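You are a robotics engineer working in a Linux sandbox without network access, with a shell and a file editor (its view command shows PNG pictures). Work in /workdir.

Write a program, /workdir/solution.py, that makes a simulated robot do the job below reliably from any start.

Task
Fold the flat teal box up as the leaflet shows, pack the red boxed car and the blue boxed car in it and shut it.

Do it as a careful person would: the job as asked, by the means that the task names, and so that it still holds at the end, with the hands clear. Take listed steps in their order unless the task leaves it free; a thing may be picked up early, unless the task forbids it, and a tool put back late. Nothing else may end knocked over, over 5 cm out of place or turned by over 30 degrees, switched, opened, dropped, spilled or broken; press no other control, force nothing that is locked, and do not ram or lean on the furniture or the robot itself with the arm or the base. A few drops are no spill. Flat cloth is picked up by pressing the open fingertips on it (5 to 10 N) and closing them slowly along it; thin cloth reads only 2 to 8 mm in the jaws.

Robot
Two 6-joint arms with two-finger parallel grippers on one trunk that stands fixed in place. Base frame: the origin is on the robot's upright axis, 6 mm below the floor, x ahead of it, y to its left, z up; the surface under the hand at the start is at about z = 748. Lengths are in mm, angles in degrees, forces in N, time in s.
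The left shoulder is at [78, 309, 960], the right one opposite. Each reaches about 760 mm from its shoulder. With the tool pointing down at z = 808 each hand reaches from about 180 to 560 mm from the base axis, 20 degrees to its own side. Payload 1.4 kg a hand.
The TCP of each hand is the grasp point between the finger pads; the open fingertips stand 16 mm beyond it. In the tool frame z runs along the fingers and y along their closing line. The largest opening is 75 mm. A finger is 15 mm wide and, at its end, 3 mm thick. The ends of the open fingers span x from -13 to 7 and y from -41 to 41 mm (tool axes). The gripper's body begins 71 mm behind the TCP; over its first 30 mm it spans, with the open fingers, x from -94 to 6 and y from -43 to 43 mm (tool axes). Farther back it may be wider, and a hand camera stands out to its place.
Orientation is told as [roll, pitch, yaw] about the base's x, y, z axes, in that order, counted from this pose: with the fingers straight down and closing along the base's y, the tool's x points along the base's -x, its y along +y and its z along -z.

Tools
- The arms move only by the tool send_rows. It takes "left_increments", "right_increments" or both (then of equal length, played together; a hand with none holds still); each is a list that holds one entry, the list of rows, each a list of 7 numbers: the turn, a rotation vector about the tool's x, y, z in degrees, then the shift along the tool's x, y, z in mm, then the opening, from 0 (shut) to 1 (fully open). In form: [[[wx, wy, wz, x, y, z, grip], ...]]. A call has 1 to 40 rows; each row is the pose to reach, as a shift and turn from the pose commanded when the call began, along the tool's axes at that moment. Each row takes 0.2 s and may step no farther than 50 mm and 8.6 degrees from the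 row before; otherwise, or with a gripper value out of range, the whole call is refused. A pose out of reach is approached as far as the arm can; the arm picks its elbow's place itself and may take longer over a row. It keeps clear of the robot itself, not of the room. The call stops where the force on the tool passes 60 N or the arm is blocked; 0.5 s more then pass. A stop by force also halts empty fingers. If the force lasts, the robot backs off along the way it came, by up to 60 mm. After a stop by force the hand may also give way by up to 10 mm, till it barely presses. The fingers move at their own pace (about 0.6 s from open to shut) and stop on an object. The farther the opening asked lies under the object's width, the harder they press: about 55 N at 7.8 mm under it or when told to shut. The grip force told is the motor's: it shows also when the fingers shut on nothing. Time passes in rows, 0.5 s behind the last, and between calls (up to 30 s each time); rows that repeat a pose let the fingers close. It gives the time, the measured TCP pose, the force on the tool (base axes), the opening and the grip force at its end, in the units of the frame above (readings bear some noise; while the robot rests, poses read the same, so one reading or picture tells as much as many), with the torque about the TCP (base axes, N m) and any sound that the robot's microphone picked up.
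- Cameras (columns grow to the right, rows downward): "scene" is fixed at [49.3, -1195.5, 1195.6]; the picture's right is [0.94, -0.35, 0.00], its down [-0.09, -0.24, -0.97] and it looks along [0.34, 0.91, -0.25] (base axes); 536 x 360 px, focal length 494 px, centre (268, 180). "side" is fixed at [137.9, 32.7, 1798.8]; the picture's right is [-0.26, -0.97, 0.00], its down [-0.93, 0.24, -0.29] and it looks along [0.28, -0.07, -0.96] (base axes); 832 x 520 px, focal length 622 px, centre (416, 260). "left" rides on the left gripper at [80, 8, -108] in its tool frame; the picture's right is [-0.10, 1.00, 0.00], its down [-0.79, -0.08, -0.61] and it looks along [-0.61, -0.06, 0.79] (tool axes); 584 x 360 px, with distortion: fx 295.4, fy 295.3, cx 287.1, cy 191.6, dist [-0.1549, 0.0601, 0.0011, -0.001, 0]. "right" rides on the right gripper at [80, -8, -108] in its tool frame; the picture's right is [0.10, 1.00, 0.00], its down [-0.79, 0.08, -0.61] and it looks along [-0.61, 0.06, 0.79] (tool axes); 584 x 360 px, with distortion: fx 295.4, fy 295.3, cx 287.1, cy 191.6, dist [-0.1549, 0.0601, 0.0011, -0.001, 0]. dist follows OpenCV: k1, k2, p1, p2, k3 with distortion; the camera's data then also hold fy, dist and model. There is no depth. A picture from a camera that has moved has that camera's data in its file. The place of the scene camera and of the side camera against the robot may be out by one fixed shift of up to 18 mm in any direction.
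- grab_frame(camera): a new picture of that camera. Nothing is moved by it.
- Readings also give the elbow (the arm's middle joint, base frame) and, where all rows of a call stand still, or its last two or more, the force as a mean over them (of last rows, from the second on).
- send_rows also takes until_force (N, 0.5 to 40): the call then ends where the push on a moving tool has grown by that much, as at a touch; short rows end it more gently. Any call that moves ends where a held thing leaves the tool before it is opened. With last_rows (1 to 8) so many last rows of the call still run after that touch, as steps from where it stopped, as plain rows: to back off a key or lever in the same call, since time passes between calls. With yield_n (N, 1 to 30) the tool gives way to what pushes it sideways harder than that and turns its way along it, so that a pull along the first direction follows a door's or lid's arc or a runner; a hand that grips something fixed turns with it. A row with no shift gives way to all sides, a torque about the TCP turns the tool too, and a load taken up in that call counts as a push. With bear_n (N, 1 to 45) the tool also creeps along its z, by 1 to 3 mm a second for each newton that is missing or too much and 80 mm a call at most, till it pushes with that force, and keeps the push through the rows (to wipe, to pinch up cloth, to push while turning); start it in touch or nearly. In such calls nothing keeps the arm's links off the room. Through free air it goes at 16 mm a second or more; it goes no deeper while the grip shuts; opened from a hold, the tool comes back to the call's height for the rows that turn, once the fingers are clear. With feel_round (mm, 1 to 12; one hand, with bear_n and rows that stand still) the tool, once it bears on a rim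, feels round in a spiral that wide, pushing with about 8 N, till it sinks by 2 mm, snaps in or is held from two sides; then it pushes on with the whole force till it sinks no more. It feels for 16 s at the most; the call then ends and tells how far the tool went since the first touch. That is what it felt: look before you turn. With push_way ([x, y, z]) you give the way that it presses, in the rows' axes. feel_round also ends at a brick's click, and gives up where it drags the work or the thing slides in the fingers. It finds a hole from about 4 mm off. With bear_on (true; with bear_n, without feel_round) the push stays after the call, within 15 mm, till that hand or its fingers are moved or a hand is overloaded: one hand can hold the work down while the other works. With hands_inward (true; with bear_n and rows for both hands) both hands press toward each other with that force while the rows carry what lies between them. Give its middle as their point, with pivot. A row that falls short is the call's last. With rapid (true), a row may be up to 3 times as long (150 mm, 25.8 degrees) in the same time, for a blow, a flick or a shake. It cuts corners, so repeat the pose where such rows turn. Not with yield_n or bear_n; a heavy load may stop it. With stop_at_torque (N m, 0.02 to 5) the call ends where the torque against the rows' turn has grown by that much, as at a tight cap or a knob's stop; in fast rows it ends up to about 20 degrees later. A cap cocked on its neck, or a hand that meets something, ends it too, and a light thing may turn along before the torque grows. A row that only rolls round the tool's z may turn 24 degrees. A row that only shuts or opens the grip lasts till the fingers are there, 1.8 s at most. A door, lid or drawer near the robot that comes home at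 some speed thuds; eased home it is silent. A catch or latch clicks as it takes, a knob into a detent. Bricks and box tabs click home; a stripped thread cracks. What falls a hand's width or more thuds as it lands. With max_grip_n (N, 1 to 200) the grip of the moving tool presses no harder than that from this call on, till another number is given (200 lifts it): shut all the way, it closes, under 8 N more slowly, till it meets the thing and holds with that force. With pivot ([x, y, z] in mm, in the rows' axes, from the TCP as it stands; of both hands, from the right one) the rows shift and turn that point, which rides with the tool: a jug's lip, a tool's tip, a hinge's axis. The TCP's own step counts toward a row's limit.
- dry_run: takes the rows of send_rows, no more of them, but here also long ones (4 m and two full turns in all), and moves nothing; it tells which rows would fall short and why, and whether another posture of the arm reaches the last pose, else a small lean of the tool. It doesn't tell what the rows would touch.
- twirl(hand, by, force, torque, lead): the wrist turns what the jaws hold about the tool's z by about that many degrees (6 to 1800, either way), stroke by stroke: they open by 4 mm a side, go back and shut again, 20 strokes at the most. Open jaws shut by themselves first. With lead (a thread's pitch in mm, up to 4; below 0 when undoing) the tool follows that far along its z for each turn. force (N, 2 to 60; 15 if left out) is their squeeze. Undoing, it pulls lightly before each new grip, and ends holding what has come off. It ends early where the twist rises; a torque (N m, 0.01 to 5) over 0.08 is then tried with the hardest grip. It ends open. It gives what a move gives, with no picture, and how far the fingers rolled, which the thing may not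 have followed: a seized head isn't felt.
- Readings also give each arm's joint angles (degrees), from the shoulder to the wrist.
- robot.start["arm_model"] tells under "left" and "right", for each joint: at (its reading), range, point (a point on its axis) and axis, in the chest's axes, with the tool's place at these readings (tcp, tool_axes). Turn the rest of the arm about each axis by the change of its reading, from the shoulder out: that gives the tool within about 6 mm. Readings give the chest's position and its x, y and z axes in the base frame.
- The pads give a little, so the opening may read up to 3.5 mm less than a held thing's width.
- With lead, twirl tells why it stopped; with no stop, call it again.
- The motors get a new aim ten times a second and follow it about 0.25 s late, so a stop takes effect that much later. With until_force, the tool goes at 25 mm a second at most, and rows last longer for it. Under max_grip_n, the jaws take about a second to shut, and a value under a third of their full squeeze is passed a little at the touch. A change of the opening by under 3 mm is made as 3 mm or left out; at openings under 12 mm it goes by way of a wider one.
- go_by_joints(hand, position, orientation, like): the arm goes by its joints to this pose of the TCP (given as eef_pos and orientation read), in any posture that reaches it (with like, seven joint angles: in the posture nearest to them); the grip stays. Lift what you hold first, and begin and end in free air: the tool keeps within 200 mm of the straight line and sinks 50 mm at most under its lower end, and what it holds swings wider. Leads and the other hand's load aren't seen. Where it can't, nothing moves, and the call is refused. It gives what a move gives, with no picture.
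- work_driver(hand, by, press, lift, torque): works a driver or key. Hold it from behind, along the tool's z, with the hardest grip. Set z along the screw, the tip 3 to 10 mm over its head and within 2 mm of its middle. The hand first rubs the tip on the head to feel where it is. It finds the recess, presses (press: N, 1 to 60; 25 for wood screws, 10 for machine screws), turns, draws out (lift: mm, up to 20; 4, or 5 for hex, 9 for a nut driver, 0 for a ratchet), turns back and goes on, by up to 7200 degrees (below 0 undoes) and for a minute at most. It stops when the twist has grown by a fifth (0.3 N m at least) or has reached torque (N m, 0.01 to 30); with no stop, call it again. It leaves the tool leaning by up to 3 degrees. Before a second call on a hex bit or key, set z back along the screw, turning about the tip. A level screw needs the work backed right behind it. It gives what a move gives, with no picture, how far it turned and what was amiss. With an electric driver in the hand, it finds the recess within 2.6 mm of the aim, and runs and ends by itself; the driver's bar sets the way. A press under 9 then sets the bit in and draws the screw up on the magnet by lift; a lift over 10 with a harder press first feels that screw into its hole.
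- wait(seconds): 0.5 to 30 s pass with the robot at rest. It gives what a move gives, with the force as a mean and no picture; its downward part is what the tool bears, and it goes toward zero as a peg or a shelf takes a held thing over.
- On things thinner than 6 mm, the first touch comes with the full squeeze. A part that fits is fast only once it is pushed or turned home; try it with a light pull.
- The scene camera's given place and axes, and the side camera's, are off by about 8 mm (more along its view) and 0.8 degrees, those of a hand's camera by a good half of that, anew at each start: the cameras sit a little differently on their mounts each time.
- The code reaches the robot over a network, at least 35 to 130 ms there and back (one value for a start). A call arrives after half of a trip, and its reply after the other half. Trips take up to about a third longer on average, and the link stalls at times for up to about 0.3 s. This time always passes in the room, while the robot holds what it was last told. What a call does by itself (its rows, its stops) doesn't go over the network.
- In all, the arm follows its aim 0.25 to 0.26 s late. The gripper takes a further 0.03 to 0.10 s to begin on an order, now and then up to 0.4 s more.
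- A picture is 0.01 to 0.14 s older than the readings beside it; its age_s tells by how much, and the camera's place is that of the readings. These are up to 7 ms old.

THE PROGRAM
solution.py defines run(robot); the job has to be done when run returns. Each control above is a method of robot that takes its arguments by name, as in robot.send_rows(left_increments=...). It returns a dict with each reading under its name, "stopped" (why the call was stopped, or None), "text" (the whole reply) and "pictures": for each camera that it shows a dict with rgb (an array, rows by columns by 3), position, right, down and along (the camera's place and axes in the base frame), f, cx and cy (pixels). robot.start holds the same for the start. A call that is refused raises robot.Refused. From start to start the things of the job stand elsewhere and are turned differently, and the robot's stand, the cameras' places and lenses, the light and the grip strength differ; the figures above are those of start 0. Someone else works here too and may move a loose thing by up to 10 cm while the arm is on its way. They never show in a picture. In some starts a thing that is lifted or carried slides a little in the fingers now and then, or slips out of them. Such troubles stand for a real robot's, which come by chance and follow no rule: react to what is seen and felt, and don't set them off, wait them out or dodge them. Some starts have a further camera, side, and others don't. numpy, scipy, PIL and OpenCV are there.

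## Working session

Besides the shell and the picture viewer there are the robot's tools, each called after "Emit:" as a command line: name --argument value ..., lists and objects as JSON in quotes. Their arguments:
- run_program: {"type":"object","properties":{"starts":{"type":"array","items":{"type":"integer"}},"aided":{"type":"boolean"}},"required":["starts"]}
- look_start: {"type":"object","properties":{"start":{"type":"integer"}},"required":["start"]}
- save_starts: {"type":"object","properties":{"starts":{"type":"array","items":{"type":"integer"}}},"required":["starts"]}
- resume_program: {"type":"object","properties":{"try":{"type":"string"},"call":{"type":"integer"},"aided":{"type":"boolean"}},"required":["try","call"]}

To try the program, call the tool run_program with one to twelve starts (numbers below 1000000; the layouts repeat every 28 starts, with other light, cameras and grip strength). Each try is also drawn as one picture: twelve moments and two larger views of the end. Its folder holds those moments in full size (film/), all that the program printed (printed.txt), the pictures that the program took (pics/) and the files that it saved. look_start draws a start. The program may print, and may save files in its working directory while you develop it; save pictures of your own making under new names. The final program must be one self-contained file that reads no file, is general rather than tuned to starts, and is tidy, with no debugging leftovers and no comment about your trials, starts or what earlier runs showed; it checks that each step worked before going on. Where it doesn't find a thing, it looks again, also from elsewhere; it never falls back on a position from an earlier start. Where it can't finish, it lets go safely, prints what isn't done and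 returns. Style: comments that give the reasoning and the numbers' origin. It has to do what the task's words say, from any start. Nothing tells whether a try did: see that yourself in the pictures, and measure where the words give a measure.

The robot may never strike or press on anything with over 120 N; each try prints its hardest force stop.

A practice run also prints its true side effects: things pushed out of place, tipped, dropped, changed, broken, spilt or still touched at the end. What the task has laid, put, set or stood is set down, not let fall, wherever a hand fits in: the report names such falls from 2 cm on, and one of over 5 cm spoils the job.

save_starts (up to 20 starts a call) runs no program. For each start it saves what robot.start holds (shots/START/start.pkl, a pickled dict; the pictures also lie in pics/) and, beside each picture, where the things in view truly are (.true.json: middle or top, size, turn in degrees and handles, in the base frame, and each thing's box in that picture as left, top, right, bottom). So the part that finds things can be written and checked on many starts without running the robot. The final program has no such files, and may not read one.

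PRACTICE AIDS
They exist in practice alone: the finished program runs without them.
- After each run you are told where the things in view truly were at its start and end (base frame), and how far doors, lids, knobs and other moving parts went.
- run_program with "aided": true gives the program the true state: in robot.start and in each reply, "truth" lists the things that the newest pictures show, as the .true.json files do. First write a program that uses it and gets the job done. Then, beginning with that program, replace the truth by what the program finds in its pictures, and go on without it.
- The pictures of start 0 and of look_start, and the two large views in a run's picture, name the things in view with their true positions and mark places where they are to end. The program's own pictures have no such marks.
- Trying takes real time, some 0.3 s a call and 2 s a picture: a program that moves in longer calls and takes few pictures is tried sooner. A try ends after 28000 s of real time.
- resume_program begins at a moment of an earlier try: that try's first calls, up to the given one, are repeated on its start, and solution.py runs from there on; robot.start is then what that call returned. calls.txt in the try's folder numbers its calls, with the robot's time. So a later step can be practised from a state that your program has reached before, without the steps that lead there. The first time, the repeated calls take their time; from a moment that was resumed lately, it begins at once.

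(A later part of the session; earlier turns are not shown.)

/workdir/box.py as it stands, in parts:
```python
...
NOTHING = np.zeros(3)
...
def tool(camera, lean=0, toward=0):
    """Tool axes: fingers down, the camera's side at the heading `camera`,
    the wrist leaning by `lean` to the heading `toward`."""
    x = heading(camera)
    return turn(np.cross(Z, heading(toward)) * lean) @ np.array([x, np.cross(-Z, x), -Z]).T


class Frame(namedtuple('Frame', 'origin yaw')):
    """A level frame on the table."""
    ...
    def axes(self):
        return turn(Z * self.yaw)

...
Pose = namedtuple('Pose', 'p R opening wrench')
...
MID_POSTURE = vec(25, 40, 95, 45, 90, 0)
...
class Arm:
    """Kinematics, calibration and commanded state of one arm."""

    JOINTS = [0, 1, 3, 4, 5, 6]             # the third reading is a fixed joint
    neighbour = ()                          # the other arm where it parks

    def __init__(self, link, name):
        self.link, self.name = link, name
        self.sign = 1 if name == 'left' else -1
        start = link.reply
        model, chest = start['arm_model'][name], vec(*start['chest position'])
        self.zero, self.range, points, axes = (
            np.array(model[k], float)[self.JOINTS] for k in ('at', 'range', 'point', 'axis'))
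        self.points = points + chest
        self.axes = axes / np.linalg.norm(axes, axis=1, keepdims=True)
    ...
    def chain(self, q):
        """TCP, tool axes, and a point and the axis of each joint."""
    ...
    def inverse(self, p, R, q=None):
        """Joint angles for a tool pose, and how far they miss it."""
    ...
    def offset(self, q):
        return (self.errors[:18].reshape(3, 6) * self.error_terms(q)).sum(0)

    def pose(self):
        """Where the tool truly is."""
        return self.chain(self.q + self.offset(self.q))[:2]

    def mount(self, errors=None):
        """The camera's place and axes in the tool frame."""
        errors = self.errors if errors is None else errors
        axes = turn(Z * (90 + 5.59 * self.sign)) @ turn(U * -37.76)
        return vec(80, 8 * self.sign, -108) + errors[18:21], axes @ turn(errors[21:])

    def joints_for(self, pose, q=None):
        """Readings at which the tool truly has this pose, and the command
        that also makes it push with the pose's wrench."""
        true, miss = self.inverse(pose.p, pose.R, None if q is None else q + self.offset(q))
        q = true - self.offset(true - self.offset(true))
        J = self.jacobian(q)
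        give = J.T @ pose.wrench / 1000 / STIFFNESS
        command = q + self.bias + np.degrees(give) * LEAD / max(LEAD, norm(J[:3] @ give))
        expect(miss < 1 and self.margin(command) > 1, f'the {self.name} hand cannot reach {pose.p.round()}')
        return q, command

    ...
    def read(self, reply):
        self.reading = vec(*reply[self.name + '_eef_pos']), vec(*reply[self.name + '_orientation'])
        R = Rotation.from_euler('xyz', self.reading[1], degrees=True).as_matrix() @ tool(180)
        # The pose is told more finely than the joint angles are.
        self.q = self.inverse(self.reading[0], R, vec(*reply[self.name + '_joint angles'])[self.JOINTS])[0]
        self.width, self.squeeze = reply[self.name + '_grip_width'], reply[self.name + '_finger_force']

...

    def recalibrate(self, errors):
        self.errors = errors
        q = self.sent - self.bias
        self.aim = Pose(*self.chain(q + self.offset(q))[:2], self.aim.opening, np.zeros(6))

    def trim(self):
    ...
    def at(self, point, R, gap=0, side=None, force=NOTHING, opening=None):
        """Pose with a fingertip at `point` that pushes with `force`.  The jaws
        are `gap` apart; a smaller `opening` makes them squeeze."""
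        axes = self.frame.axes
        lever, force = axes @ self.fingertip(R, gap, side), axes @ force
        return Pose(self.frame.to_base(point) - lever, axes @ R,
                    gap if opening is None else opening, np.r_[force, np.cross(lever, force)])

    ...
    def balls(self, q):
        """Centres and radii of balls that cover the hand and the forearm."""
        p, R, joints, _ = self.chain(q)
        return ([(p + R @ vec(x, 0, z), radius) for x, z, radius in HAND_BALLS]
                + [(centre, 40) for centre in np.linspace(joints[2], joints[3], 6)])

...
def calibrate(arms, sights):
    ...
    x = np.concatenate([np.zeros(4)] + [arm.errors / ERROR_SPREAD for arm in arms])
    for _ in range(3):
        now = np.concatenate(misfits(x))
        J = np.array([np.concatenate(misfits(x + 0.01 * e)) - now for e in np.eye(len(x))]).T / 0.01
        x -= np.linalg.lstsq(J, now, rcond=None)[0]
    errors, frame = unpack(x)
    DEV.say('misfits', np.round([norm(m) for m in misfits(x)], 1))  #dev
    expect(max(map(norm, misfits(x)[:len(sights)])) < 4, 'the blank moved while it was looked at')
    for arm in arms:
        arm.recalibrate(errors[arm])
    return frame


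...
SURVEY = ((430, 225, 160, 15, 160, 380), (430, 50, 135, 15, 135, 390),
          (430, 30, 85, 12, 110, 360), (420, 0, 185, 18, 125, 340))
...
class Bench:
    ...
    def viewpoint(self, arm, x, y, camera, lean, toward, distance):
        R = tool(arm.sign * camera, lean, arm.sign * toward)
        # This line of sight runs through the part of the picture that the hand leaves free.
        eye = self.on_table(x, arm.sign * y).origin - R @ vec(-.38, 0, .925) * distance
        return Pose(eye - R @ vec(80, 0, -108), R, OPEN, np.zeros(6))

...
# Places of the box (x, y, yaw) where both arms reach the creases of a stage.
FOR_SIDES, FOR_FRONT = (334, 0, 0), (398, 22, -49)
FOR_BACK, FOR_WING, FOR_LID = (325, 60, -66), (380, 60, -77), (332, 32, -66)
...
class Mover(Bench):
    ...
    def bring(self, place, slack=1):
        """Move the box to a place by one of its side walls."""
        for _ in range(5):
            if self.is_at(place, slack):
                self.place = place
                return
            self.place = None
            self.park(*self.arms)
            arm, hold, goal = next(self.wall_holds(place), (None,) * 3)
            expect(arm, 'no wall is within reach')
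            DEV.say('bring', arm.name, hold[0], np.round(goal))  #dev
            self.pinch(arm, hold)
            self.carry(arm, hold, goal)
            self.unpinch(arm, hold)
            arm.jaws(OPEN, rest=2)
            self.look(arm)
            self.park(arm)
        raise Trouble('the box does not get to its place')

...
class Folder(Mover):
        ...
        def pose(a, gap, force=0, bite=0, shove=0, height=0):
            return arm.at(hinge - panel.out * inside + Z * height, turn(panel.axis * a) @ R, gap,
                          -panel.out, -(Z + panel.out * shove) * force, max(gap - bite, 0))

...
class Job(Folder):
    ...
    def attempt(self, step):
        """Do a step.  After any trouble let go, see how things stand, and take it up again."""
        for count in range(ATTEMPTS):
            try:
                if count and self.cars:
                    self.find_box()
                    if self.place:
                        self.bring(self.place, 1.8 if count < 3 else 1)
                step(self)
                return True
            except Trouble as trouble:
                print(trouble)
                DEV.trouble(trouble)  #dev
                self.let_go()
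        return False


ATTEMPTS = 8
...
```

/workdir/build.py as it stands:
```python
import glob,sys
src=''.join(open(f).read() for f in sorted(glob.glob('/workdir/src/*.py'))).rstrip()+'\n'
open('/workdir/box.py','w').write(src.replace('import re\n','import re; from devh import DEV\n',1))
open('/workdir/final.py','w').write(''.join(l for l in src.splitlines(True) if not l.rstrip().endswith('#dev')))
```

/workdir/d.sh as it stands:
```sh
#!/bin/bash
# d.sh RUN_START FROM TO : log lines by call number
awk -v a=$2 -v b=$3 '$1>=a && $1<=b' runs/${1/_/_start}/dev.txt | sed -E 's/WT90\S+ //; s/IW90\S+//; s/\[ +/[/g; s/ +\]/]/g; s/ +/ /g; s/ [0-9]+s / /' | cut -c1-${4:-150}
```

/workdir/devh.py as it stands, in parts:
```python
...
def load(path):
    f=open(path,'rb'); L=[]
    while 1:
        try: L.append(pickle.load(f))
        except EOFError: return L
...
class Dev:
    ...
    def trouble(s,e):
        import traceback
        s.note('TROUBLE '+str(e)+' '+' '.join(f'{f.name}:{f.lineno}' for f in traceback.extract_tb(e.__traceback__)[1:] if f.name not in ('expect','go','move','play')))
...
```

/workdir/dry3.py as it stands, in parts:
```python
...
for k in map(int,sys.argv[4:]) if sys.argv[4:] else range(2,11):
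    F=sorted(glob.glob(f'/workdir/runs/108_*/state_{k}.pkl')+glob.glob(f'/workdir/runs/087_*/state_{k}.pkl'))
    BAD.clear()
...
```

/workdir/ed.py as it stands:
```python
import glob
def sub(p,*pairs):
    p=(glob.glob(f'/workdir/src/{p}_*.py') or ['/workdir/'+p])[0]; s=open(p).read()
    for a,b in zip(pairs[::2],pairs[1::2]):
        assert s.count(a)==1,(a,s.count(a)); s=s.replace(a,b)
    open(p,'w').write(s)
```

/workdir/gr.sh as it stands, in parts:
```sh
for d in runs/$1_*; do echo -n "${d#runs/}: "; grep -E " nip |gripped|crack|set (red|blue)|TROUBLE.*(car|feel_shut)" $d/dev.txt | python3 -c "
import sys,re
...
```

```bash
cd /workdir && cat > t1.py <<'EOF'
import pickle,glob,re,geo
from box import *
R=[]
for d in sorted(glob.glob('runs/11[01]_*')+glob.glob('runs/108_*')+glob.glob('runs/10[0-7]_*')):
    try: j=pickle.load(open(d+'/state_3.pkl','rb'))[0]
    except Exception as e: continue
    txt=open(d+'/dev.txt').read()
    if 'SAVED 3' not in txt: continue
    i=txt.index('SAVED 3')
    tr=np.array(re.findall(r'<([-\d ]+)>',txt[:i])[-1].split(),float)
    def dr(f): return np.mean([p.p-a.chain(a.joints_for(p)[0])[0] for a in j.arms for p in f(a)],0)
    for a in j.arms: a.frame=j.frame
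    e=j.frame.origin-tr[:3]
    A=dr(lambda a:[j.viewpoint(a,*v) for v in SURVEY])
    B=dr(lambda a:[a.at((0,0,21),tool(180-50*a.sign))])
    C=np.mean([a.chain(MID_POSTURE+a.offset(MID_POSTURE))[0]-a.chain(MID_POSTURE)[0] for a in j.arms],0)
    D=np.mean([a.chain(a.zero+a.offset(a.zero))[0]-a.chain(a.zero)[0] for a in j.arms],0)
    R.append([e,e-A,e-B,e-C,e-D]); print(d[5:],int(d.split('start')[1])%28,*[r.round() for r in R[-1]])
R=np.array(R); print(R.mean(0).round(1)); print(R.std(0).round(1)); print(abs(R).max(0).round(1))
print(j.left.chain(MID_POSTURE)[0],j.right.chain(MID_POSTURE)[0])
EOF
python t1.py; grep -n "chain\|\.pose()\|offset(" src/d_view.py src/f_cars.py src/h_move.py devh.py
```

```text
108_start0 0 [-11.  -3.  -0.] [-1.  3.  1.] [-3.  4.  0.] [-0.  3. -1.] [-1. -4. -2.]
108_start1 1 [-2. -4. -2.] [-1.  2. -1.] [-1.  5.  0.] [-1.  4. -1.] [ 0. -1. -2.]
108_start14 14 [-10.   1.   1.] [-2.  1.  1.] [-4.  2.  2.] [-2.  1.  0.] [-2. -0. -2.]
108_start15 15 [-10.   6.   0.] [-1. -1.  2.] [-4. -2.  1.] [-0. -1. -1.] [-1. -2. -2.]
108_start16 16 [ 0.  3. -0.] [-2. -4. -1.] [-2. -5.  1.] [-1. -4.  0.] [ 0. -0. -1.]
108_start25 25 [-1.  6. -1.] [-2. -5. -1.] [-2. -9.  1.] [-2. -7.  0.] [ 2. -4. -1.]
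108_start3 3 [-9.  1. -1.] [-3. -0.  1.] [-5.  0.  2.] [-2. -0.  0.] [-3.  2. -1.]
108_start4 4 [-14.  -2.   1.] [-1.  3.  4.] [-4.  4.  2.] [ 0.  4. -1.] [ 1. -4. -1.]
108_start5 5 [ 3.  3. -1.] [-0.  2. -2.] [-0.  3.  1.] [-0.  2.  0.] [ 0. -1. -2.]
108_start6 6 [18. -2. -3.] [ 4.  1. -5.] [8. 1. 2.] [3. 2. 0.] [ 7.  1. -3.]
108_start8 8 [8. 3. 1.] [ 0. -4. -2.] [ 1. -9.  3.] [-0. -5.  1.] [-1.  6. -2.]
108_start9 9 [-17.   3.  -1.] [-2. -4.  3.] [-5. -7. -0.] [-1. -3. -3.] [-2. -2. -3.]
110_start215 19 [-5. -1. -0.] [-1. -0.  1.] [-2.  0.  1.] [-0. -0.  0.] [-2.  1. -0.]
110_start301 21 [-6.  2.  0.] [-1.  0.  1.] [-3. -0.  3.] [-0.  0.  1.] [-1. -1. -2.]
110_start302 22 [ 7.  1. -1.] [-0. -4. -3.] [ 1. -7.  1.] [-0. -5. -1.] [-2. -1. -2.]
110_start303 23 [ 8. 14. -1.] [ 0. -4. -3.] [ 1. -6.  1.] [ 1. -6. -1.] [11. -2. -3.]
110_start304 24 [ 4. -2. -1.] [-0. -1. -3.] [ 0. -2.  1.] [ 0. -1. -0.] [-0. -0. -1.]
110_start305 25 [ 1.  7. -1.] [-0. -4. -1.] [ 1. -8.  1.] [ 1. -6.  0.] [-2. -0. -1.]
110_start306 26 [-7. -7.  1.] [1. 5. 2.] [-1.  7.  1.] [ 2.  6. -1.] [ 4. -6. -1.]
110_start307 27 [ 7. -6. -2.] [ 2.  5. -2.] [3. 9. 3.] [3. 6. 1.] [-3. -4. -1.]
110_start308 0 [-11.  -2.  -1.] [-2.  4.  2.] [-3.  5.  0.] [-1.  4. -1.] [-2. -3. -2.]
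110_start309 1 [-3. -4. -2.] [-3.  2. -1.] [-3.  4.  0.] [-2.  3. -1.] [-0. -1. -1.]
110_start311 3 [-8.  2. -2.] [-2.  1. -1.] [-3.  1. -0.] [-1.  1. -1.] [-1.  2. -2.]
110_start312 4 [-15.  -2.   2.] [-0.  3.  4.] [-4.  5.  2.] [ 0.  4. -0.] [-1.  4. -0.]
111_start310 2 [-4. -1.  0.] [-2.  2.  1.] [-3.  2.  0.] [-2.  2.  0.] [-3.  3. -0.]
111_start313 5 [ 3.  3. -1.] [-1.  2. -2.] [-1.  2.  1.] [-0.  2.  0.] [-2.  2. -0.]
111_start314 6 [18. -3. -3.] [ 3.  1. -6.] [6. 3. 2.] [ 3.  3. -0.] [ 3. -5. -3.]
111_start315 7 [ 4. -0. -2.] [-0.  3. -3.] [1. 4. 1.] [ 0.  3. -0.] [-1.  2. -1.]
111_start316 8 [ 8.  2. -1.] [ 0. -5. -3.] [ 1. -9.  2.] [ 0. -6.  0.] [-1.  5. -3.]
111_start317 9 [-16.   2.  -0.] [-1. -4.  3.] [-5. -7. -0.] [-1. -3. -3.] [-1. -0. -2.]
111_start318 10 [-8. -2. -2.] [-2.  4.  0.] [-4.  6.  0.] [-0.  4. -1.] [-4.  3. -2.]
111_start319 11 [ 1.  0. -2.] [ 0.  0. -2.] [ 1. -0.  1.] [ 1.  0. -0.] [ 3.  2. -2.]
111_start322 14 [-11.   0.   1.] [-3.  1.  2.] [-5.  2.  1.] [-2.  1. -0.] [-4.  5. -2.]
111_start323 15 [-12.   5.  -1.] [-3.  0.  1.] [-5. -0. -0.] [-2.  0. -2.] [-2. -1. -2.]
111_start327 19 [-5. -2. -1.] [-2. -0.  1.] [-3.  0.  1.] [-1. -0.  0.] [-3.  1.  0.]
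111_start333 25 [-0.  5. -0.] [-1. -5. -1.] [-0. -8.  1.] [-1. -7. -0.] [-2.  1. -2.]
[[-2.7  0.7 -0.7]
 [-0.8 -0.  -0.3]
 [-1.5 -0.3  1.1]
 [-0.2 -0.1 -0.3]
 [-0.5 -0.1 -1.6]]
[[8.7 3.9 1.1]
 [1.5 3.  2.3]
 [3.  5.1 0.8]
 [1.4 3.7 0.9]
 [2.9 2.9 0.9]]
[[18.3 13.6  3. ]
 [ 3.8  5.2  5.5]
 [ 7.6  9.5  2.9]
 [ 3.5  6.9  2.9]
 [10.7  6.4  3.3]]
[387.5 147.4 791.2] [ 387.5 -147.2  791.3]
src/d_view.py:35:        (p, R, _, _), (place, axes) = self.arm.chain(self.q + self.arm.offset(self.q)), self.arm.mount()
src/d_view.py:61:            p, R = arm.pose()
src/d_view.py:67:            for centre, radius in arm.balls(arm.q + arm.offset(arm.q)) if arm is not self.arm else ():
src/h_move.py:96:            p, R = arm.pose()
src/h_move.py:195:        expect(norm(arm.pose()[0] - arm.aim.p) < 10, f'the fingers did not get down beside the {colour} car')
src/h_move.py:212:            DEV.note(f'set {colour} {arm.pose()[0] - arm.aim.p}', arm)  #dev
src/h_move.py:213:            height = arm.pose()[0][2] - arm.aim.p[2] + low
src/h_move.py:261:        over = OVER_WALL + max(0, arm.aim.p[2] - arm.pose()[0][2])       # the loaded arm sags
devh.py:65:        f=v.fit(arm.frame,ang,UNCALIBRATED,reaches=(16,12,8,5,2.5,2.5)); p,R=arm.pose()
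```

```bash
cd /workdir && sed -n 15,80p src/d_view.py; cat devh.py; cat w_all.py
```

```text
class View:
    """A hand camera's picture, with the camera's place at that moment."""

    def __init__(self, arm, picture):
        self.arm, self.q, self.lens = arm, arm.q, picture
        self.locate()
        self.rgb = picture['rgb'].astype(np.float32)
        r, g, b = np.moveaxis(cv2.GaussianBlur(self.rgb, (0, 0), 0.6), 2, 0)
        self.cyan = (g + b) / 2 - r
        # +1 on teal in any light; -1 on wood, grey and the blue car.
        teal = (self.cyan - 2.5 * np.maximum(b - 1.3 * g, 0)) / (r + g + b + 30)
        # Slits and far cut edges are too thin to lose the colour: they count by their dip.
        around = cv2.morphologyEx(self.cyan, cv2.MORPH_CLOSE, np.ones((7, 7)))
        dip = (around - self.cyan) / (abs(around) + 12)
        self.teal = np.maximum(np.minimum((teal - 0.055) / 0.045, 1) - 4 * np.maximum(dip - 0.15, 0), -1)
        self.free = self.not_robot()

    def locate(self):
        """Work out the camera's place with the arm's present calibration."""
        (p, R, _, _), (place, axes) = self.arm.chain(self.q + self.arm.offset(self.q)), self.arm.mount()
        self.eye, self.axes, self.tip = p + R @ place, R @ axes, p + TIP * R[:, 2]

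    def in_lens(self, points):
        """Pixels of points in the camera's frame; far off for those out of view."""
        k1, k2, p1, p2, _ = self.lens['dist']
        depth = np.maximum(points[..., 2], 1e-3)
        x, y = points[..., 0] / depth, points[..., 1] / depth
        rr = np.minimum(x * x + y * y, 3)
        x, y = np.clip(x, -9, 9), np.clip(y, -9, 9)
        radial = 1 + rr * (k1 + k2 * rr) + 2 * (p1 * y + p2 * x)
        return np.stack([self.lens['f'] * (x * radial + p2 * rr) + self.lens['cx'] - 0.5,
                         self.lens['fy'] * (y * radial + p1 * rr) + self.lens['cy'] - 0.5], axis=-1)

    def pixels(self, points):
        return self.in_lens((points - self.eye) @ self.axes)

    @staticmethod
    def lookup(image, pixels):
        column, row = np.moveaxis(np.rint(pixels).astype(int), -1, 0)
        return image[row.clip(0, image.shape[0] - 1), column.clip(0, image.shape[1] - 1)]

    def not_robot(self):
        free = np.zeros(self.teal.shape, np.uint8)
        free[1:300, 1:-1] = 1               # the gripper's body fills the rows below
        for arm in self.arm.link.arms:
            p, R = arm.pose()
            for s in (-1, 1):
                finger = np.array([(x, s * (arm.width / 2 + y), z) for z, back, thick in FINGER
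                                   for x in (back, 7) for y in (0, thick)]) @ R.T + p
                if ((finger - self.eye) @ self.axes[:, 2]).min() > 30:
                    cv2.fillConvexPoly(free, cv2.convexHull(self.pixels(finger).astype(np.int32)), 0)
            for centre, radius in arm.balls(arm.q + arm.offset(arm.q)) if arm is not self.arm else ():
                depth = (centre - self.eye) @ self.axes[:, 2]
                if depth > radius:
                    cv2.circle(free, self.pixels(centre).astype(int).tolist(),
                               int(1.15 * radius * self.lens['f'] / depth), 0, -1)
        return cv2.erode(free, np.ones((9, 9), np.uint8)) > 0

    def normals(self, points, ways, across):
        pixels = self.pixels(points)
        normals = (self.pixels(points + ways) - pixels)[:, ::-1] * (1, -1)
        normals *= np.sum(normals * (self.pixels(points + across) - pixels), axis=1, keepdims=True)
        return pixels, normals / (np.linalg.norm(normals, axis=1, keepdims=True) + 1e-12)

    @staticmethod
"""development hooks: logging, truth, checkpoints"""
import pickle, numpy as np
from lib0 import SHORT
np.set_printoptions(precision=1,suppress=True,linewidth=170)
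LONG={v:k for k,v in {'LS':'left wall','RS':'right wall','LFE':'left front ear','RFE':'right front ear','LBE':'left back ear','RBE':'right back ear','FW':'front wall','WT':'wall top','IW':'inner wall','BW':'back wall','LID':'lid','LW':'left wing','RW':'right wing','FL':'flap'}.items()}
def load(path):
    f=open(path,'rb'); L=[]
    while 1:
        try: L.append(pickle.load(f))
        except EOFError: return L
class Counted:
    def __init__(s,r): s._r=r; s.start=r.start; s.Refused=r.Refused; DEV.take(r.start)
    def __getattr__(s,k):
        f=getattr(s._r,k)
        def g(**a):
            DEV.n+=1; r=f(**a); DEV.take(r); return r
        return g
class Dev:
    n=0; t=0; tips=[]; ang={}; seen={}; box=None; cars=[]; truth=[]; verbose=True; dry=False
    def take(s,r):
        s.t=r.get('t',s.t); s.truth=r.get('truth',[]); cars=[]
        for t in s.truth:
            n=t['name']
            if n=='flat teal box': s.box=[*t['centre'],(t['yaw']+270)%360-180,t['tilt']]
            elif n[14:] in SHORT: s.ang[SHORT[n[14:]]]=t['now']
            elif n=='boxed car': cars.append(t)
        s.cars=cars
    def dump(s,name,x):
        if not s.dry:
            with open(name,'ab') as f: pickle.dump(x,f)
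    def say(s,*a):
        if not s.dry:
            with open('dev.txt','a') as f: print(f'{s.n} {s.t:.0f}s',*a,file=f)
    def log(s,link,todo):
        r=link.reply; note=[l for l in r['text'].split('\n') if not l.startswith(('stops so far','t:','left_','right_','left joints','right joints','chest','truth'))]
        if note: s.say('NOTE',note)
        s.dump('log.pkl',dict(n=s.n,t=r['t'],**{a.name:dict(frm=a.sent,path=np.array([q for q,_ in todo.get(a,[])[:40]]),q=a.q,w=a.width,bias=a.bias,F=r[a.name+'_ft_force'],tip=a.tip()) for a in link.arms}))
    def note(s,tag,arm=None,side=None):
        ch=' '.join(f'{k}{v:.0f}' for k,v in sorted(s.ang.items()) if abs(v-s.seen.get(k,0))>1.5 and not s.seen.update({k:v}))
        b=s.box and ' '.join(f'{x:.0f}' for x in s.box)
        s.say(tag,*([arm.tip(side),arm.width,f'g{arm.squeeze:.0f}'] if arm else []),'' if b==s.seen.get('box') else f'<{b}>',ch); s.seen['box']=b
    off=None
    def rel(s,frame):
        "frame error against the truth, in the box's axes, less the calibration's own shift"
        from box import Frame,vec,wrap
        if not s.box or s.off is None: return ''
        t=Frame(s.off.to_base(vec(*s.box[:3])),s.box[3]+s.off.yaw); return np.r_[t.from_base(frame.origin),wrap(frame.yaw-t.yaw)]
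    def anchor(s,job):
        from box import Frame,vec,turn,Z
        if not s.box: return
        y=job.frame.yaw-s.box[3]; s.off=Frame(job.frame.origin-turn(Z*y)@vec(*s.box[:3]),y); s.say('anchor',job.frame.origin-s.box[:3],round(y,1))
        for c in job.cars: s.car(job,[],c)
    def keep(s,job,view,**k):
        a=view.arm; s.dump('looks.pkl',dict(n=s.n,h=a.name,c=view.lens,q=view.q,arms=[(b.q,b.width,b.errors) for b in job.arms],frame=tuple(job.frame),angles=dict(job.angles),unsure=dict(job.unsure),ang=dict(s.ang),box=s.box,cars=s.cars,**k))
    def look(s,job,view,fit,tag):
        s.keep(job,view,tag=tag,fit=(fit.angles,fit.axes,fit.origin))
        if tag=='survey': return
        d=np.sqrt(np.diag(fit.covariance))[6:]
        s.say(tag,view.arm.name[0],f'{fit.share:.2f}/{fit.found}',s.rel(fit.frame),*[f"{LONG[k]}{'?' if k in job.unsure else ''}{a:.0f}/{s.ang.get(LONG[k],0):.0f}~{e:.1f}" for (k,a),e in zip(fit.angles.items(),d) if k in LONG and (k in job.unsure or s.ang and abs(a-s.ang.get(LONG[k],0))>4)])
    def tips_seen(s,job,arm,side,tag=''):
        "both fingertips in the box frame as the camera tells them, against the readings"
        from box import View,UNCALIBRATED,vec,turn
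        if s.dry: return
        v=View(arm,job.link.picture(arm)); ang={k:s.ang.get(n,0) for k,n in LONG.items()}
        f=v.fit(arm.frame,ang,UNCALIBRATED,reaches=(16,12,8,5,2.5,2.5)); p,R=arm.pose()
        s.keep(job,v,tag='tips')
        s.note(f"{tag} {f.share:.2f}/{f.found} seen {(p+arm.fingertip(R,arm.width,arm.frame.axes@side)-f.origin)@f.axes} {(p+arm.fingertip(R,arm.width,-arm.frame.axes@side)-f.origin)@f.axes} read {arm.tip(-side)} F{job.link.reply[arm.name+'_ft_force']} g{job.link.reply[arm.name+'_finger_force']}",arm,side)
    def trouble(s,e):
        import traceback
        s.note('TROUBLE '+str(e)+' '+' '.join(f'{f.name}:{f.lineno}' for f in traceback.extract_tb(e.__traceback__)[1:] if f.name not in ('expect','go','move','play')))
    def views(s,job):
        from box import vec,tool
        for arm,vp in ((job.left,(325,60,75,-10,75,260)),(job.left,(325,60,115,10,115,240)),(job.right,(325,-60,156,10,156,240))):
            try: arm.travel(job.viewpoint(arm,*vp)); s.peek(job,arm); job.park(arm)
            except Exception as e: s.say('view',e)
    def peek(s,job,arm):
        from box import View
        if not s.dry: s.keep(job,View(arm,job.link.picture(arm)),tag='peek')
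    def car(s,job,views,colour):
        from box import wrap,vec
        c=job.cars[colour]; e=''
        if views: s.keep(job,views[-1],tag='car',colour=colour,car=tuple(c))
        if s.cars and s.off is not None:
            t=min(s.cars,key=lambda t:np.linalg.norm(t['centre']-c.place)); e=np.r_[(c.place-s.off.to_base(t['centre']))[:2],wrap(c.yaw-t['yaw']-s.off.yaw,180)]
        s.say('car',colour,c.place,f'{c.yaw:.0f} score {c.score:.2f} err',e)
    def save(s,job,name):
        if s.dry: return
        l=job.link; r,rep=l.robot,l.reply; l.robot=l.reply=None
        pickle.dump((job,s.n,s.ang,s.off),open(f'state_{name}.pkl','wb')); l.robot,l.reply=r,rep; s.say('SAVED',name)
    def restore(s,robot,path):
        job,s.n,ang,s.off=pickle.load(open(path,'rb')); s.ang.update(ang); job.link.robot=Counted(robot); job.link.reply=robot.start; job.link.__dict__.setdefault("clicks",0); return job
DEV=Dev()
import sys; sys.path.insert(0,'/workdir')
import box,traceback,glob
from box import *
from devh import *
box.ATTEMPTS=5; box.print=lambda *a:0
def run(robot):
    k0=0
    if robot.start['t']>1:
        f=[f for f in sorted(glob.glob('/workdir/runs/*/state_*.pkl')) if f[14:17]>='073']
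        key=[*robot.start['left_eef_pos'],*robot.start['right_eef_pos']]
        f=min(f[::-1],key=lambda f:round(norm(np.concatenate([a.reading[0] for a in pickle.load(open(f,'rb'))[0].arms])-key),2))
        job=DEV.restore(robot,f); k0=int(f[f.rindex('_')+1:-4]); DEV.say('FROM',f)
    else: job=Job(Counted(robot))
    DEV.dump('start.pkl',load(f[:f.rindex('/')]+'/start.pkl')[0] if k0 else {k:v for k,v in robot.start.items() if k!='pictures'})
    for k in range(k0,len(STEPS)):
        if k>k0: DEV.save(job,k)
        if not job.attempt(STEPS[k][1]): print('FAILED',k); return
    DEV.say('DONE')
```

```bash
cd /workdir && cp -r src src_bak_111 && cat > e1.py <<'EOF'
from ed import sub
sub('b','''    neighbour = ()                          # the other arm where it parks
''','''    neighbour = ()                          # the other arm where it parks
    shift = NOTHING                         # of the whole arm, from the calibration
''',
'''    def pose(self):
        """Where the tool truly is."""
        return self.chain(self.q + self.offset(self.q))[:2]
''','''    def pose(self, q=None):
        """Where the tool truly is, now or at other readings."""
        q = self.q if q is None else q
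        p, R = self.chain(q + self.offset(q))[:2]
        return p + self.shift, R
''',
'''self.inverse(pose.p, pose.R, None''','''self.inverse(pose.p - self.shift, pose.R, None''',
'''    def recalibrate(self, errors):
        self.errors = errors
        q = self.sent - self.bias
        self.aim = Pose(*self.chain(q + self.offset(q))[:2], self.aim.opening, np.zeros(6))
''','''    def recalibrate(self, errors, shift):
        self.errors, self.shift = errors, shift
        self.aim = Pose(*self.pose(self.sent - self.bias), self.aim.opening, np.zeros(6))
''')
sub('d','''(p, R, _, _), (place, axes) = self.arm.chain(self.q + self.arm.offset(self.q)), self.arm.mount()''','''(p, R), (place, axes) = self.arm.pose(self.q), self.arm.mount()''',
'''            for centre, radius in arm.balls(arm.q + arm.offset(arm.q)) if arm is not self.arm else ():
                depth = (centre - self.eye) @ self.axes[:, 2]
''','''            for centre, radius in arm.balls(arm.q + arm.offset(arm.q)) if arm is not self.arm else ():
                centre = centre + arm.shift
                depth = (centre - self.eye) @ self.axes[:, 2]
''')
sub('e','''    for arm in arms:
        arm.recalibrate(errors[arm])
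    return frame
''','''    # The views hardly tell a shift of both arms together, but on average the readings have the place right.
    shift = np.mean([arm.chain(MID_POSTURE)[0] - arm.chain(MID_POSTURE + errors[arm][:6])[0] for arm in arms], axis=0)
    for arm in arms:
        arm.recalibrate(errors[arm], shift)
    return Frame(frame.origin + shift, frame.yaw)
''')
sub('h',"'no wall is within reach'","'no hand can take hold of a wall'","FOR_SIDES, FOR_FRONT = (334, 0, 0)","FOR_SIDES, FOR_FRONT = (336, 0, 0)")
sub('j','''        for count in range(ATTEMPTS):
            try:''','''        slack = 1.8
        for count in range(ATTEMPTS):
            try:''','''self.bring(self.place, 1.8 if count < 3 else 1)''','''self.bring(self.place, slack)''',
'''                DEV.trouble(trouble)  #dev
''','''                DEV.trouble(trouble)  #dev
                slack = 0.6 if 'reach' in str(trouble) else 1.8 if count < 2 else 1
''')
EOF
python e1.py && python build.py && ./d.sh 111_319 30 110 170; ./d.sh 111_316 225 680 150
```

```text
32 nip 40.77 40.2 0.1
34 nip 39.77 39.5 0.5
44 nip 38.82 38.5 0.1
46 nip 37.82 37.8 2.0
56 nip 37.18 37.5 4.2
56 gripped blue [80. -0. 0.] [560. -205.6 756.5] 37.5 g4 <431 50 746 13 0> 
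57 TROUBLE the right hand cannot reach [545. -206. 779.] lay_out:1859 put_aside:1340 carry_car:1306 joints_for:220 
68 let go 
70 look l 0.95/324 [-0.5 -0.1 -0.2 -0.1]
73 car blue [561.5 -211.5 743.8] 82 score 0.80 err [3. -1.8 2.6]
76 car blue [558. -210. 743.8] 80 score 0.91 err [-0.5 -0.3 0.1]
87 nip 40.45 40.0 0.0
89 nip 39.45 39.0 0.0
91 nip 38.45 38.0 0.8
101 nip 37.58 37.5 2.5
225 peak [0.1 46.4 14.2] 0.0 g41 LBE-75 LFE-75 LS160
227 free <324 -3 739 -1 0> LBE-38 LFE-37 LS88
229 look l 0.95/297 [-2.3 -1.1 -0.4 0.8] LS?87/88~0.6 LFE?-36/-37~3.0 LBE?-34/-38~1.6
230 SAVED 3
232 look r 0.98/278 [-1.9 1.6 0.1 0.3] LFE?-38/-37~1.5
235 look l 0.88/99 [-2.1 -1.4 0.3 0.3]
240 ear [-40.3 -63.6 34.2] [-40.5 -70.3 33.2] 0.0 g44 RFE149 RS59
243 free <324 -4 739 -1 0> RFE77
245 look r 0.95/242 [-2. 2.9 0.2 0.5] RFE?77/77~0.8
246 SAVED 4
248 look r 0.98/160 [-0.9 -0.6 0.1 -0.1]
251 look r 1.00/215 [-0.4 -0.1 -0. -0.3]
254 pinched [34.5 -84.3 13.7] 1.9 g57 <323 -4 739 -1 0> 
255 carried [34.5 -84.7 12.3] 1.9 g58 <388 17 740 -49 1> 
259 look l 0.86/213 [-4.2 -2.2 -1.6 0.4]
262 ear [-44.3 33. 25.6] [-54.3 48.1 26.6] 0.0 g43 <400 12 739 -52 0> LFE121 LS92 RS80
263 free LFE61 LS88
265 look l 0.92/182 [-2.2 -2.9 -0.5 -0.4] LFE?61/61~0.6
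268 look l 0.91/212 [-2.5 -0.8 -0.9 0.2]
270 tipped [41.7 -73.8 32.6] 1.9 g57 <395 19 765 -49 14> BW3 LID11 RS78
271 under [-146. 24.9 14.4] 0.0 g44 <397 16 764 -50 14> 
272 down [39.3 -72.9 15.7] 1.9 g57 <399 15 755 -52 12> FW12 IW6 LID2 LS86 RS90 RW2 WT7
274 upright [-94.8 25.5 72.8] 0.0 g43 <401 15 740 -52 1> BW0 FW68 IW4 LFE83 LID0 LS77 RFE89 RS92 WT5
275 shove 2.5 lag -3.3 [-64.1 25. 83.1] [-60.4 28. 89.] 46.0 g0 <401 16 739 -52 0> FW91 IW11 LBE-34 LFE92 LS80 WT13
276 shove 1.8 lag 0.0 [-53.1 25. 80.] [-51.8 28.4 83.2] 46.0 g0 IW13 WT23
277 shove 1.8 lag 2.9 [-44.6 25. 74.8] [-45.6 28.3 78.2] 46.0 g0 LFE94 WT32
278 shove 2.4 lag 2.0 [-44.6 25. 74.8] [-45. 28.2 77.7] 46.0 g0 
279 shove 2.8 lag 3.2 [-37.8 25. 67.6] [-39.7 28.1 70.1] 46.4 g0 LFE96 WT45
280 shove 3.5 lag 3.1 [-37.8 25. 67.6] [-39.7 28.1 70.] 46.4 g1 
281 shove 4.1 lag 3.1 [-37.8 25. 67.6] [-39.7 28.1 70.] 46.4 g1 
282 shove 4.7 lag 2.1 [-37.8 25. 67.6] [-39.4 27.7 69.] 46.4 g2 WT47
283 shove 5.1 lag 1.1 [-32.6 25. 58.2] [-37.2 27.3 57.6] 46.4 g1 <401 17 739 -52 0> LFE98 LS83 WT62
284 shove 5.4 lag -4.8 [-30.3 25. 48.4] [-36.2 27. 42.9] 46.0 g0 IW11 LFE90 LS89 WT84
285 82 25 [-30.8 25. 38.6] [-79.8 26.8 23.8] [-38.3 26.9 33.9] 40.7 g1 WT98
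286 82 42 [-34.1 25. 29.7] [-79. 27.6 22.9] [-43.4 27.4 26.8] 33.8 g4 <401 16 739 -52 0> IW27
287 NOTE ['stopped in row 3 (left hand): the held thing left the tool; the commanded pose is now the measured one']
289 82 61 [-40.8 25. 21.4] [-80. 27.8 22.] [-50.8 27.9 19.1] 27.4 g3 IW47
290 forward [-48.5 28.5 19.6] 27.4 g3 <404 14 739 -53 0> IW50
291 pinched [-59.4 28.9 23.4] 8.4 g38 <406 10 739 -53 0> IW117 WT63
296 on [-75.1 -56.2 47.] 0.4 g0 <406 10 740 -53 1> RS90
297 pressed [-71.6 -56.6 43.8] 0.4 g0 
298 NOTE ['heard: click, click']
298 anew [-62.6 30.1 22.9] 12.5 g0 <406 10 739 -53 0> IW97 RS89 WT82
299 anew [-62.8 30.4 22.7] 8.7 g57 <407 9 740 -54 1> 
300 anew [-59.3 32.1 20.] 12.9 g0 <407 7 739 -55 0> 
301 anew [-60.8 31.5 17.9] 8.7 g57 <407 7 740 -55 1> 
303 let go [-70.7 -55.6 42.5] 0.0 g0 
304 locked [-53.7 -66.5 81.3] 0.4 g0 <407 8 739 -55 0> 
308 home [-74.7 -13.2 38.1] 0.4 g2 <408 10 739 -55 0> IW93 WT86
309 off [-54.5 -11. 80.9] 0.4 g0 <408 11 739 -55 0> 
310 SAVED 5
312 look l 0.73/94 [-3.2 -4.6 -0.7 -0.]
315 pinched [-64. 25.8 23.3] 8.7 g41 <408 10 739 -55 0> 
316 carried [-58.2 24.9 24.8] 8.7 g41 <324 48 741 -67 1> 
319 look r 0.99/212 [-1.9 0.4 -1.7 0.] 
322 ear [29.7 -62.6 21.5] [30.4 -67.6 20.3] 0.0 g44 <323 50 741 -67 1> RBE172
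323 free RBE91
325 look r 0.95/130 [0.3 -0.1 -0.9 -0.1] RBE?90/91~0.7
328 look r 0.80/117 [-1.3 -4.2 -1.8 0.3] 
331 ear [29.3 64.6 21.5] [29.5 72.9 27.3] 0.0 g44 LBE172
332 free LBE90
334 look r 0.94/200 [0.7 0.4 -0.4 -0.2] LBE?90/90~0.5
335 SAVED 6
336 carried [-62.8 22.2 22.6] 8.7 g40 <374 51 739 -78 0> 
339 look r 0.92/121 [-2. -0.1 0.2 0.3] 
342 shut [191.6 -51. -4.8] 65.7 g16 <373 51 740 -78 0> 
343 broken [188.9 -38.5 -3.1] 56.6 g10 <377 53 740 -77 0> RW39
344 top 61 61 [188.3 -39.3 -0.1] 50.5 g3 RW53
345 open [189.8 -38.8 50.9] 66.9 g0 <378 53 740 -77 0> RW24
347 look r 0.92/133 [-1.2 0.2 -0.9 0.2] RW?24/24~1.7
350 shut [191.1 -47.6 -3.4] 63.8 g10 <376 53 740 -77 0> 
351 broken [188. -43.5 0.5] 44.8 g0 RW83
352 top 105 43 [187.2 -42.6 -0.2] 30.0 g0 RW113
353 over 10 [186.9 -44.4 -0.3] 11.0 g19 RW159
354 open [190. -34.2 50.7] 58.1 g0 <377 53 740 -77 0> RW84
356 look r 0.90/126 [-1.1 -0.9 -0.8 -0.2] RW?84/84~0.7
359 shut [190.7 -38.6 -1.6] 46.4 g2 <376 53 740 -78 0> 
360 broken [188.4 -36.1 0.4] 36.1 g0 <375 53 740 -78 0> RW112
361 top 102 48 [187.7 -35.3 0.2] 35.7 g0 RW114
362 over 11 [187.4 -37.1 -0.3] 6.5 g4 RW172
363 open [189.7 -30.1 50.4] 58.1 g0 <376 52 740 -78 0> RW94
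365 look r 0.74/161 [-1.4 -1. -0.7 0.4] RW?95/94~0.6
367 carried [-63.1 26.5 24.3] 8.7 g40 <322 56 739 -67 0> 
370 look r 0.93/140 [1.1 0.1 0.4 0.2] 
373 shut [188.6 32.3 -7.] 66.9 g16 <323 56 739 -67 0> 
374 broken [192. 27.6 -6.7] 54.7 g0 
375 top 79 55 [192.8 28.6 -8.4] 42.2 g0 
376 open [190.1 36.5 51.9] 61.2 g0 
378 look r 0.89/149 [0.8 -0.7 0.4 0.5] LW?-2/0~2.4
379 bites [(0.28, 0.58), (0.02, 0.58), (0.2, 0.5), (0.07, 0.44), (0.13, 0.45)]
381 shut [188.1 35.3 -7.1] 61.9 g19 <323 55 739 -66 0> 
382 broken [191.8 33.1 -6.5] 55.9 g0 <323 55 739 -67 0> LW5
383 top 77 56 [192.5 35.1 -6.5] 42.9 g0 
384 open [189.7 38.3 53.4] 60.4 g0 
386 look r 0.92/169 [-0.1 0.1 0.5 0.3] LW?7/5~2.7
387 bites [(0.02, 0.58), (0.2, 0.5), (0.07, 0.44), (0.13, 0.45), (0.28, 0.58)]
389 shut [188.1 36.9 -7.3] 63.1 g15 <323 55 739 -66 0> LW8
390 broken [190.6 36.9 -7.2] 54.0 g1 LW44
391 top 79 55 [192.2 40.2 -5.7] 41.0 g0 LW18
392 open [190.7 37.8 51.7] 58.1 g0 <322 56 739 -67 0> 
394 look r 0.85/156 [0.2 -0.4 0.6 -0.1] LW?9/18~2.6
397 shut [188.8 39.6 -7.] 59.7 g14 LW20
398 broken [190.7 35.4 -7.] 50.9 g0 LW62
399 top 93 49 [192.6 40.4 -6.8] 36.1 g0 LW95
400 open [189.7 37.1 51.1] 58.1 g0 <321 56 739 -67 0> LW48
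402 look r 0.92/157 [1. -0.2 0.6 -0.1] LW?48/48~1.1
405 shut [187.6 30.3 -1.6] 56.6 g6 <322 56 739 -67 0> LW58
406 broken [188.8 25.1 -5.2] 38.8 g0 LW107
407 top 102 48 [190.6 24. -7.3] 35.3 g0 LW115
408 over 11 [192.9 29.6 -6.2] 10.6 g0 LW166
409 open [191. 30.1 52.4] 58.5 g0 <321 56 739 -67 0> LW90
411 look r 0.96/193 [0.7 0.2 0.7 -0.3] LW?90/90~0.6
415 look r 0.95/255 [0.9 0.8 -0.2 -0.5] 
418 shut [213.5 -2.8 -5.3] 64.2 g23 <322 54 740 -67 0> 
419 broken [213.4 -0.6 -2.8] 52.4 g0 FL10
420 top 77 56 [211.5 1.3 0.4] 42.2 g0 
421 open [205.8 0.8 49.1] 59.7 g0 
423 look r 0.92/263 [0. 0.1 -1. -0.1] FL?10/10~2.3
426 shut [212.1 -4.9 -5.1] 64.2 g16 
427 broken [215.3 -2.6 -3.2] 50.9 g0 FL50
428 top 92 50 [223.7 -0.4 0.2] 37.2 g4 FL72
429 open [205.2 -0.8 49.2] 57.0 g0 FL35
431 look r 0.90/238 [0.2 0. -1.1 -0.] FL?33/35~1.5
434 shut [205.3 1.1 -0.] 58.5 g4 <322 53 740 -67 0> FL47
435 broken [203.4 0.6 0.7] 36.1 g0 BW-2 FL104
436 top 109 43 [202.9 0.6 0.3] 31.9 g0 FL118
437 over 35 [201.8 0.3 0.1] 31.9 g0 
438 open [201.2 -1.1 46.9] 56.6 g0 FL64
440 look r 0.89/222 [-0.2 0.6 -1.1 0.1] FL?62/64~1.0
441 SAVED 7
444 look r 0.96/214 [0.2 1.2 -0.7 -0.2] 
446 tipped [-67.3 24.7 23.9] 8.7 g40 <321 55 756 -67 14> 
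448 down [218.6 0.5 17.1] 0.0 g44 <321 55 742 -67 2> LID7
449 up [56.7 -1.3 120.3] 0.0 g44 <321 55 741 -67 2> BW89 LID9
450 rest <321 55 740 -67 1> BW37 LID1
451 carried [-65.5 24.1 24.1] 8.7 g41 <327 29 739 -67 0> 
456 look l 0.96/142 [1.8 -2.4 0.7 -0.] BW?38/37~2.7
457 SAVED 8
459 car red [492. 215. 738.4] 0 score 0.93 err [-5.4 2.8 -0.2]
470 nip 40.22 39.9 0.0
472 nip 39.22 38.8 0.1
474 nip 38.22 37.6 0.1
476 nip 37.22 36.9 0.0
478 nip 36.22 35.7 0.0
480 nip 35.22 35.0 0.1
482 nip 34.22 33.8 0.0
484 nip 33.22 33.4 3.5
484 gripped red [180. 0. -0.] [-107. 213.8 8.6] 33.4 g4 
486 over 71 [-8.2 124.7 64.7] 33.4 g3 
488 set red [-0.1 -0.6 9.2] [-3.4 29.6 15.4] 33.4 g3 
492 look l 0.96/121 [0.7 -2.3 0.2 0.1] BW?42/37~2.9
492 car red [364.4 36.6 741.4] 115 score 0.90 err [-0.6 -1.8 0.8]
493 SAVED 9
496 car blue [246.5 -240.5 738.4] 90 score 0.87 err [-1.3 1.6 -0.2]
507 nip 42.25 41.8 0.1
509 nip 41.25 41.0 0.1
511 nip 40.25 39.9 0.1
513 nip 39.25 38.8 0.1
515 nip 38.25 38.0 0.4
525 nip 37.28 36.9 0.5
535 nip 36.31 36.1 0.4
545 nip 35.45 35.0 0.8
555 nip 34.58 34.6 0.7
565 nip 33.88 33.4 0.8
575 nip 33.08 33.4 3.9
575 gripped blue [270. -2. 8.] [242. -203. 6.2] 33.4 g4 
577 over 69 [131.3 -142.7 66.5] 33.4 g4 
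579 set blue [-1.3 -0.9 1.1] [33. -39.9 7.8] 33.4 g4 
583 look r 0.97/193 [-1.6 -0.9 0.9 0.4] BW?42/37~2.9
583 car blue [304.8 16. 741.4] 115 score 0.93 err [-2.7 3.8 0.8]
584 SAVED 10
586 look l 0.95/173 [0.1 -4.2 0.1 0.] BW?38/37~1.8
589 look r 0.88/375 [0.4 -0.7 0.3 0.] 
593 up [53.7 -1.2 148.9] 72.2 g0 <328 30 740 -66 1> BW91 LID8
594 slid 47 [61.3 -0.8 90.2] 72.2 g0 <327 30 739 -67 0> LID10
596 shove 2.2 lag 0.9 [26.8 0. 65.7] [34.7 0.9 63.4] 72.2 g0 <327 31 739 -67 0> LID60
597 backed [-0.1 0. -0.2] [33.4 -0.4 59.7] 52.1 g0 LID65
599 look l 0.95/143 [0.1 -3.8 -0.3 -0.4] LID?66/65~1.5
601 66 61 4.0 front [32. -0.8 60.] rear [78. -0.5 31.] [-66. 0.7 91.1] 0.0 g41 <325 32 739 -67 0> 
602 66 76 4.0 front [24.2 -1.9 62.7] rear [69.7 -1.7 32.9] [-56.2 3.7 86.] 0.0 g41 <327 28 739 -69 0> FL68 LID68
603 66 108 4.0 front [26.7 -1.8 62.1] rear [72.4 -1.9 32.5] [-50.1 3.5 80.5] 0.0 g41 <327 28 739 -68 0> BW85 FL84 LID76
604 66 108 3.4 front [26.9 -1.9 61.8] rear [72.6 -1.8 32.3] [-50.3 3.4 80.] 0.0 g41 RBE89
605 73 106 2.9 front [27.1 -1.9 58.6] rear [73. -1.8 29.5] [-53.9 1.2 67.] 0.0 g41 <327 27 739 -68 0> LID79
606 79 103 2.4 front [26.9 -1.8 58.2] rear [72.8 -1.6 29.] [-59.1 -1.4 53.1] 0.0 g41 FL86
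607 85 103 2.5 front [26.6 -1.7 57.5] rear [72.8 -1.8 28.1] [-59. -1.6 53.4] 0.0 g41 
608 eased <327 28 739 -68 0> BW87 FL75
610 pressed [20.8 -0.7 48.] 70.3 g2 <326 30 739 -68 0> BW91 FL39 LID85
616 cars [np.float64(0.63), np.float64(0.81)]
617 TROUBLE the lid has sprung open shut:1837 check_shut:1846 <316 50 739 -67 0> FL50 LID49
627 let go 
629 look l 0.68/180 [-10.8 0.3 0.9 0.6] BW?30/52~1.8 LID?65/49~1.5 FL?57/50~1.0 LBE?72/90~2.0 LW?58/90~2.5 RBE?72/88~2.1 RW?94/94~1.0
631 bring left [-65.5 25. 20.] [332. 32. -66.]
633 look l 0.59/76 [-1. -1.2 -2. 0.] BW27/52~2.2 LID63/49~2.2 FL57/50~3.0 LBE79/90~2.2 LW59/90~2.7 RBE72/88~3.0
636 pinched [-64.1 25.7 20.8] 8.7 g42 <317 48 739 -67 0> BW51 IW95
637 carried [-65.7 25.7 20.5] 8.7 g41 <324 28 739 -67 0> 
642 look l 0.71/110 [-3.8 0.2 -0.2 -0.5] BW26/50~2.2 LID62/48~2.3 FL57/50~3.0 LBE84/90~1.7 LW58/90~2.9 RBE72/88~3.0
645 look l 0.79/137 [-0.2 -4.8 -0.4 -0.6] BW27/50~2.0 LID63/48~2.0 FL57/50~3.0 LW58/90~2.8 RBE73/88~2.8
648 look r 0.71/175 [-9.5 -0.4 1.8 -1.] BW34/50~2.0 LID61/48~1.7 FL57/50~3.0 LW58/90~3.0 RBE72/88~3.0
651 low [31.1 -2.1 66.] 54.0 g1 <324 29 739 -68 0> BW90 LID64 WT84
652 shove 2.2 lag 0.3 [22.2 0. 67.5] [23.6 0.5 67.3] 71.8 g0 BW89 LID68
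653 backed [-0. 0. -0.1] [26.9 0.1 62.6] 58.1 g0 BW90 LID70
655 look l 0.98/131 [-0.6 -3.7 -0.1 -0.] LID?71/70~1.4 FL57/50~3.0 LW58/90~3.0 RBE72/90~2.3
657 70 57 4.0 front [26.8 -0.1 62.1] rear [77.4 -0.2 29.8] [-69.6 0.3 79.3] 0.0 g42 <324 30 739 -68 0> FL56
658 70 72 4.0 front [24.8 -0.9 62.5] rear [75.4 -1. 30.1] [-62.2 2.5 73.9] 0.0 g41 <323 34 739 -69 0> BW85 FL82 LID76
659 70 108 4.0 front [24.8 -1.1 62.6] rear [75.4 -1.1 30.2] [-53.5 2.6 65.9] 0.0 g42 <323 33 739 -69 0> FL111
660 70 108 4.3 front [24.7 -1. 62.6] rear [75.3 -1.1 30.2] [-53.2 2.7 66.] 0.0 g41 <323 34 739 -69 0> 
661 73 106 4.4 front [24.7 -1.1 62.5] rear [75.3 -1.2 30.1] [-53.2 2.7 64.] 0.0 g42 <323 33 739 -69 0> 
662 79 103 4.3 front [25.5 -0.9 56.1] rear [76.6 -1.2 24.5] [-55.4 3.1 50.2] 0.0 g41 <324 32 739 -69 0> FL106 LID82
663 85 103 4.4 front [25.4 -0.8 54.8] rear [76.6 -1.2 23.4] [-55.7 2.8 48.8] 0.0 g41 
664 eased <324 33 739 -69 0> BW87 FL87 LID93
666 pressed [19.5 0.3 40.6] 69.9 g2 <321 37 739 -68 0> FL84 LID96
672 cars [0, 0]
675 look r 0.88/196 [-0.2 1.3 0.9 -0.1] LW58/90~3.0 RBE72/90~1.3
677 proud -1.0
677 DONE
```

```bash
cd /workdir && ./d.sh 111_319 100 140 170; grep -h "gripped" runs/11[01]_*/dev.txt runs/108_*/dev.txt | awk '{print $4,$5,$6,$7,$8}' | sort | uniq -c | sort -k2,3 | head -90 | column -c 200
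```

```text
101 nip 37.58 37.5 2.5
111 nip 37.07 37.5 4.4
111 gripped blue [260. 0. -0.] [558.4 -217.6 752.6] 37.5 g4 
114 set blue [4. 1.9 4.8] [252. -246.1 752.6] 37.5 g5 
117 stance left ('right wall', -40) [-1. 0. -0.2] [0.2 -0. -1.]
120 look l 0.98/279 [-0.5 1.5 -0.4 -0.]
123 shut [-44.3 -47.6 -10.] 66.5 g21 <431 49 746 13 0> 
124 broken [-44.7 -49.2 -7.3] 56.2 g6 <431 51 746 13 0> RS31
125 top 61 61 [-43.5 -52.6 -4.2] 49.0 g0 RS16
126 open [-38.1 -51.9 53.] 66.8 g0 <431 53 746 12 0> 
126 stance left ('right wall', -20) [-1. 0. -0.2] [0.2 -0. -1.]
128 look l 0.99/292 [-0.8 2.1 -0.3 0.3] RS?15/16~2.0
131 shut [-25.1 -45. -9.5] 68.0 g14 <431 52 746 12 0> 
132 broken [-25.5 -44. -8.4] 58.0 g10 RS53
133 top 80 55 [-23.4 -51.9 -4.7] 43.5 g7 <431 59 746 11 0> RS71
134 open [-18.2 -49.9 52.4] 62.2 g0 <431 61 746 11 0> RS36
134 stance left ('right wall', -20) [-1. 0. -0.2] [0.2 -0. -1.]
136 look l 0.99/259 [-1.7 2.1 -0.4 0.2] RS?36/36~1.3
139 shut [-24.1 -44.1 -3.2] 60.0 g5 <431 58 746 11 0> RS51
140 broken [-24. -39.5 -3.7] 41.8 g0 <431 58 746 12 0> RS96bash: column: command not found
```

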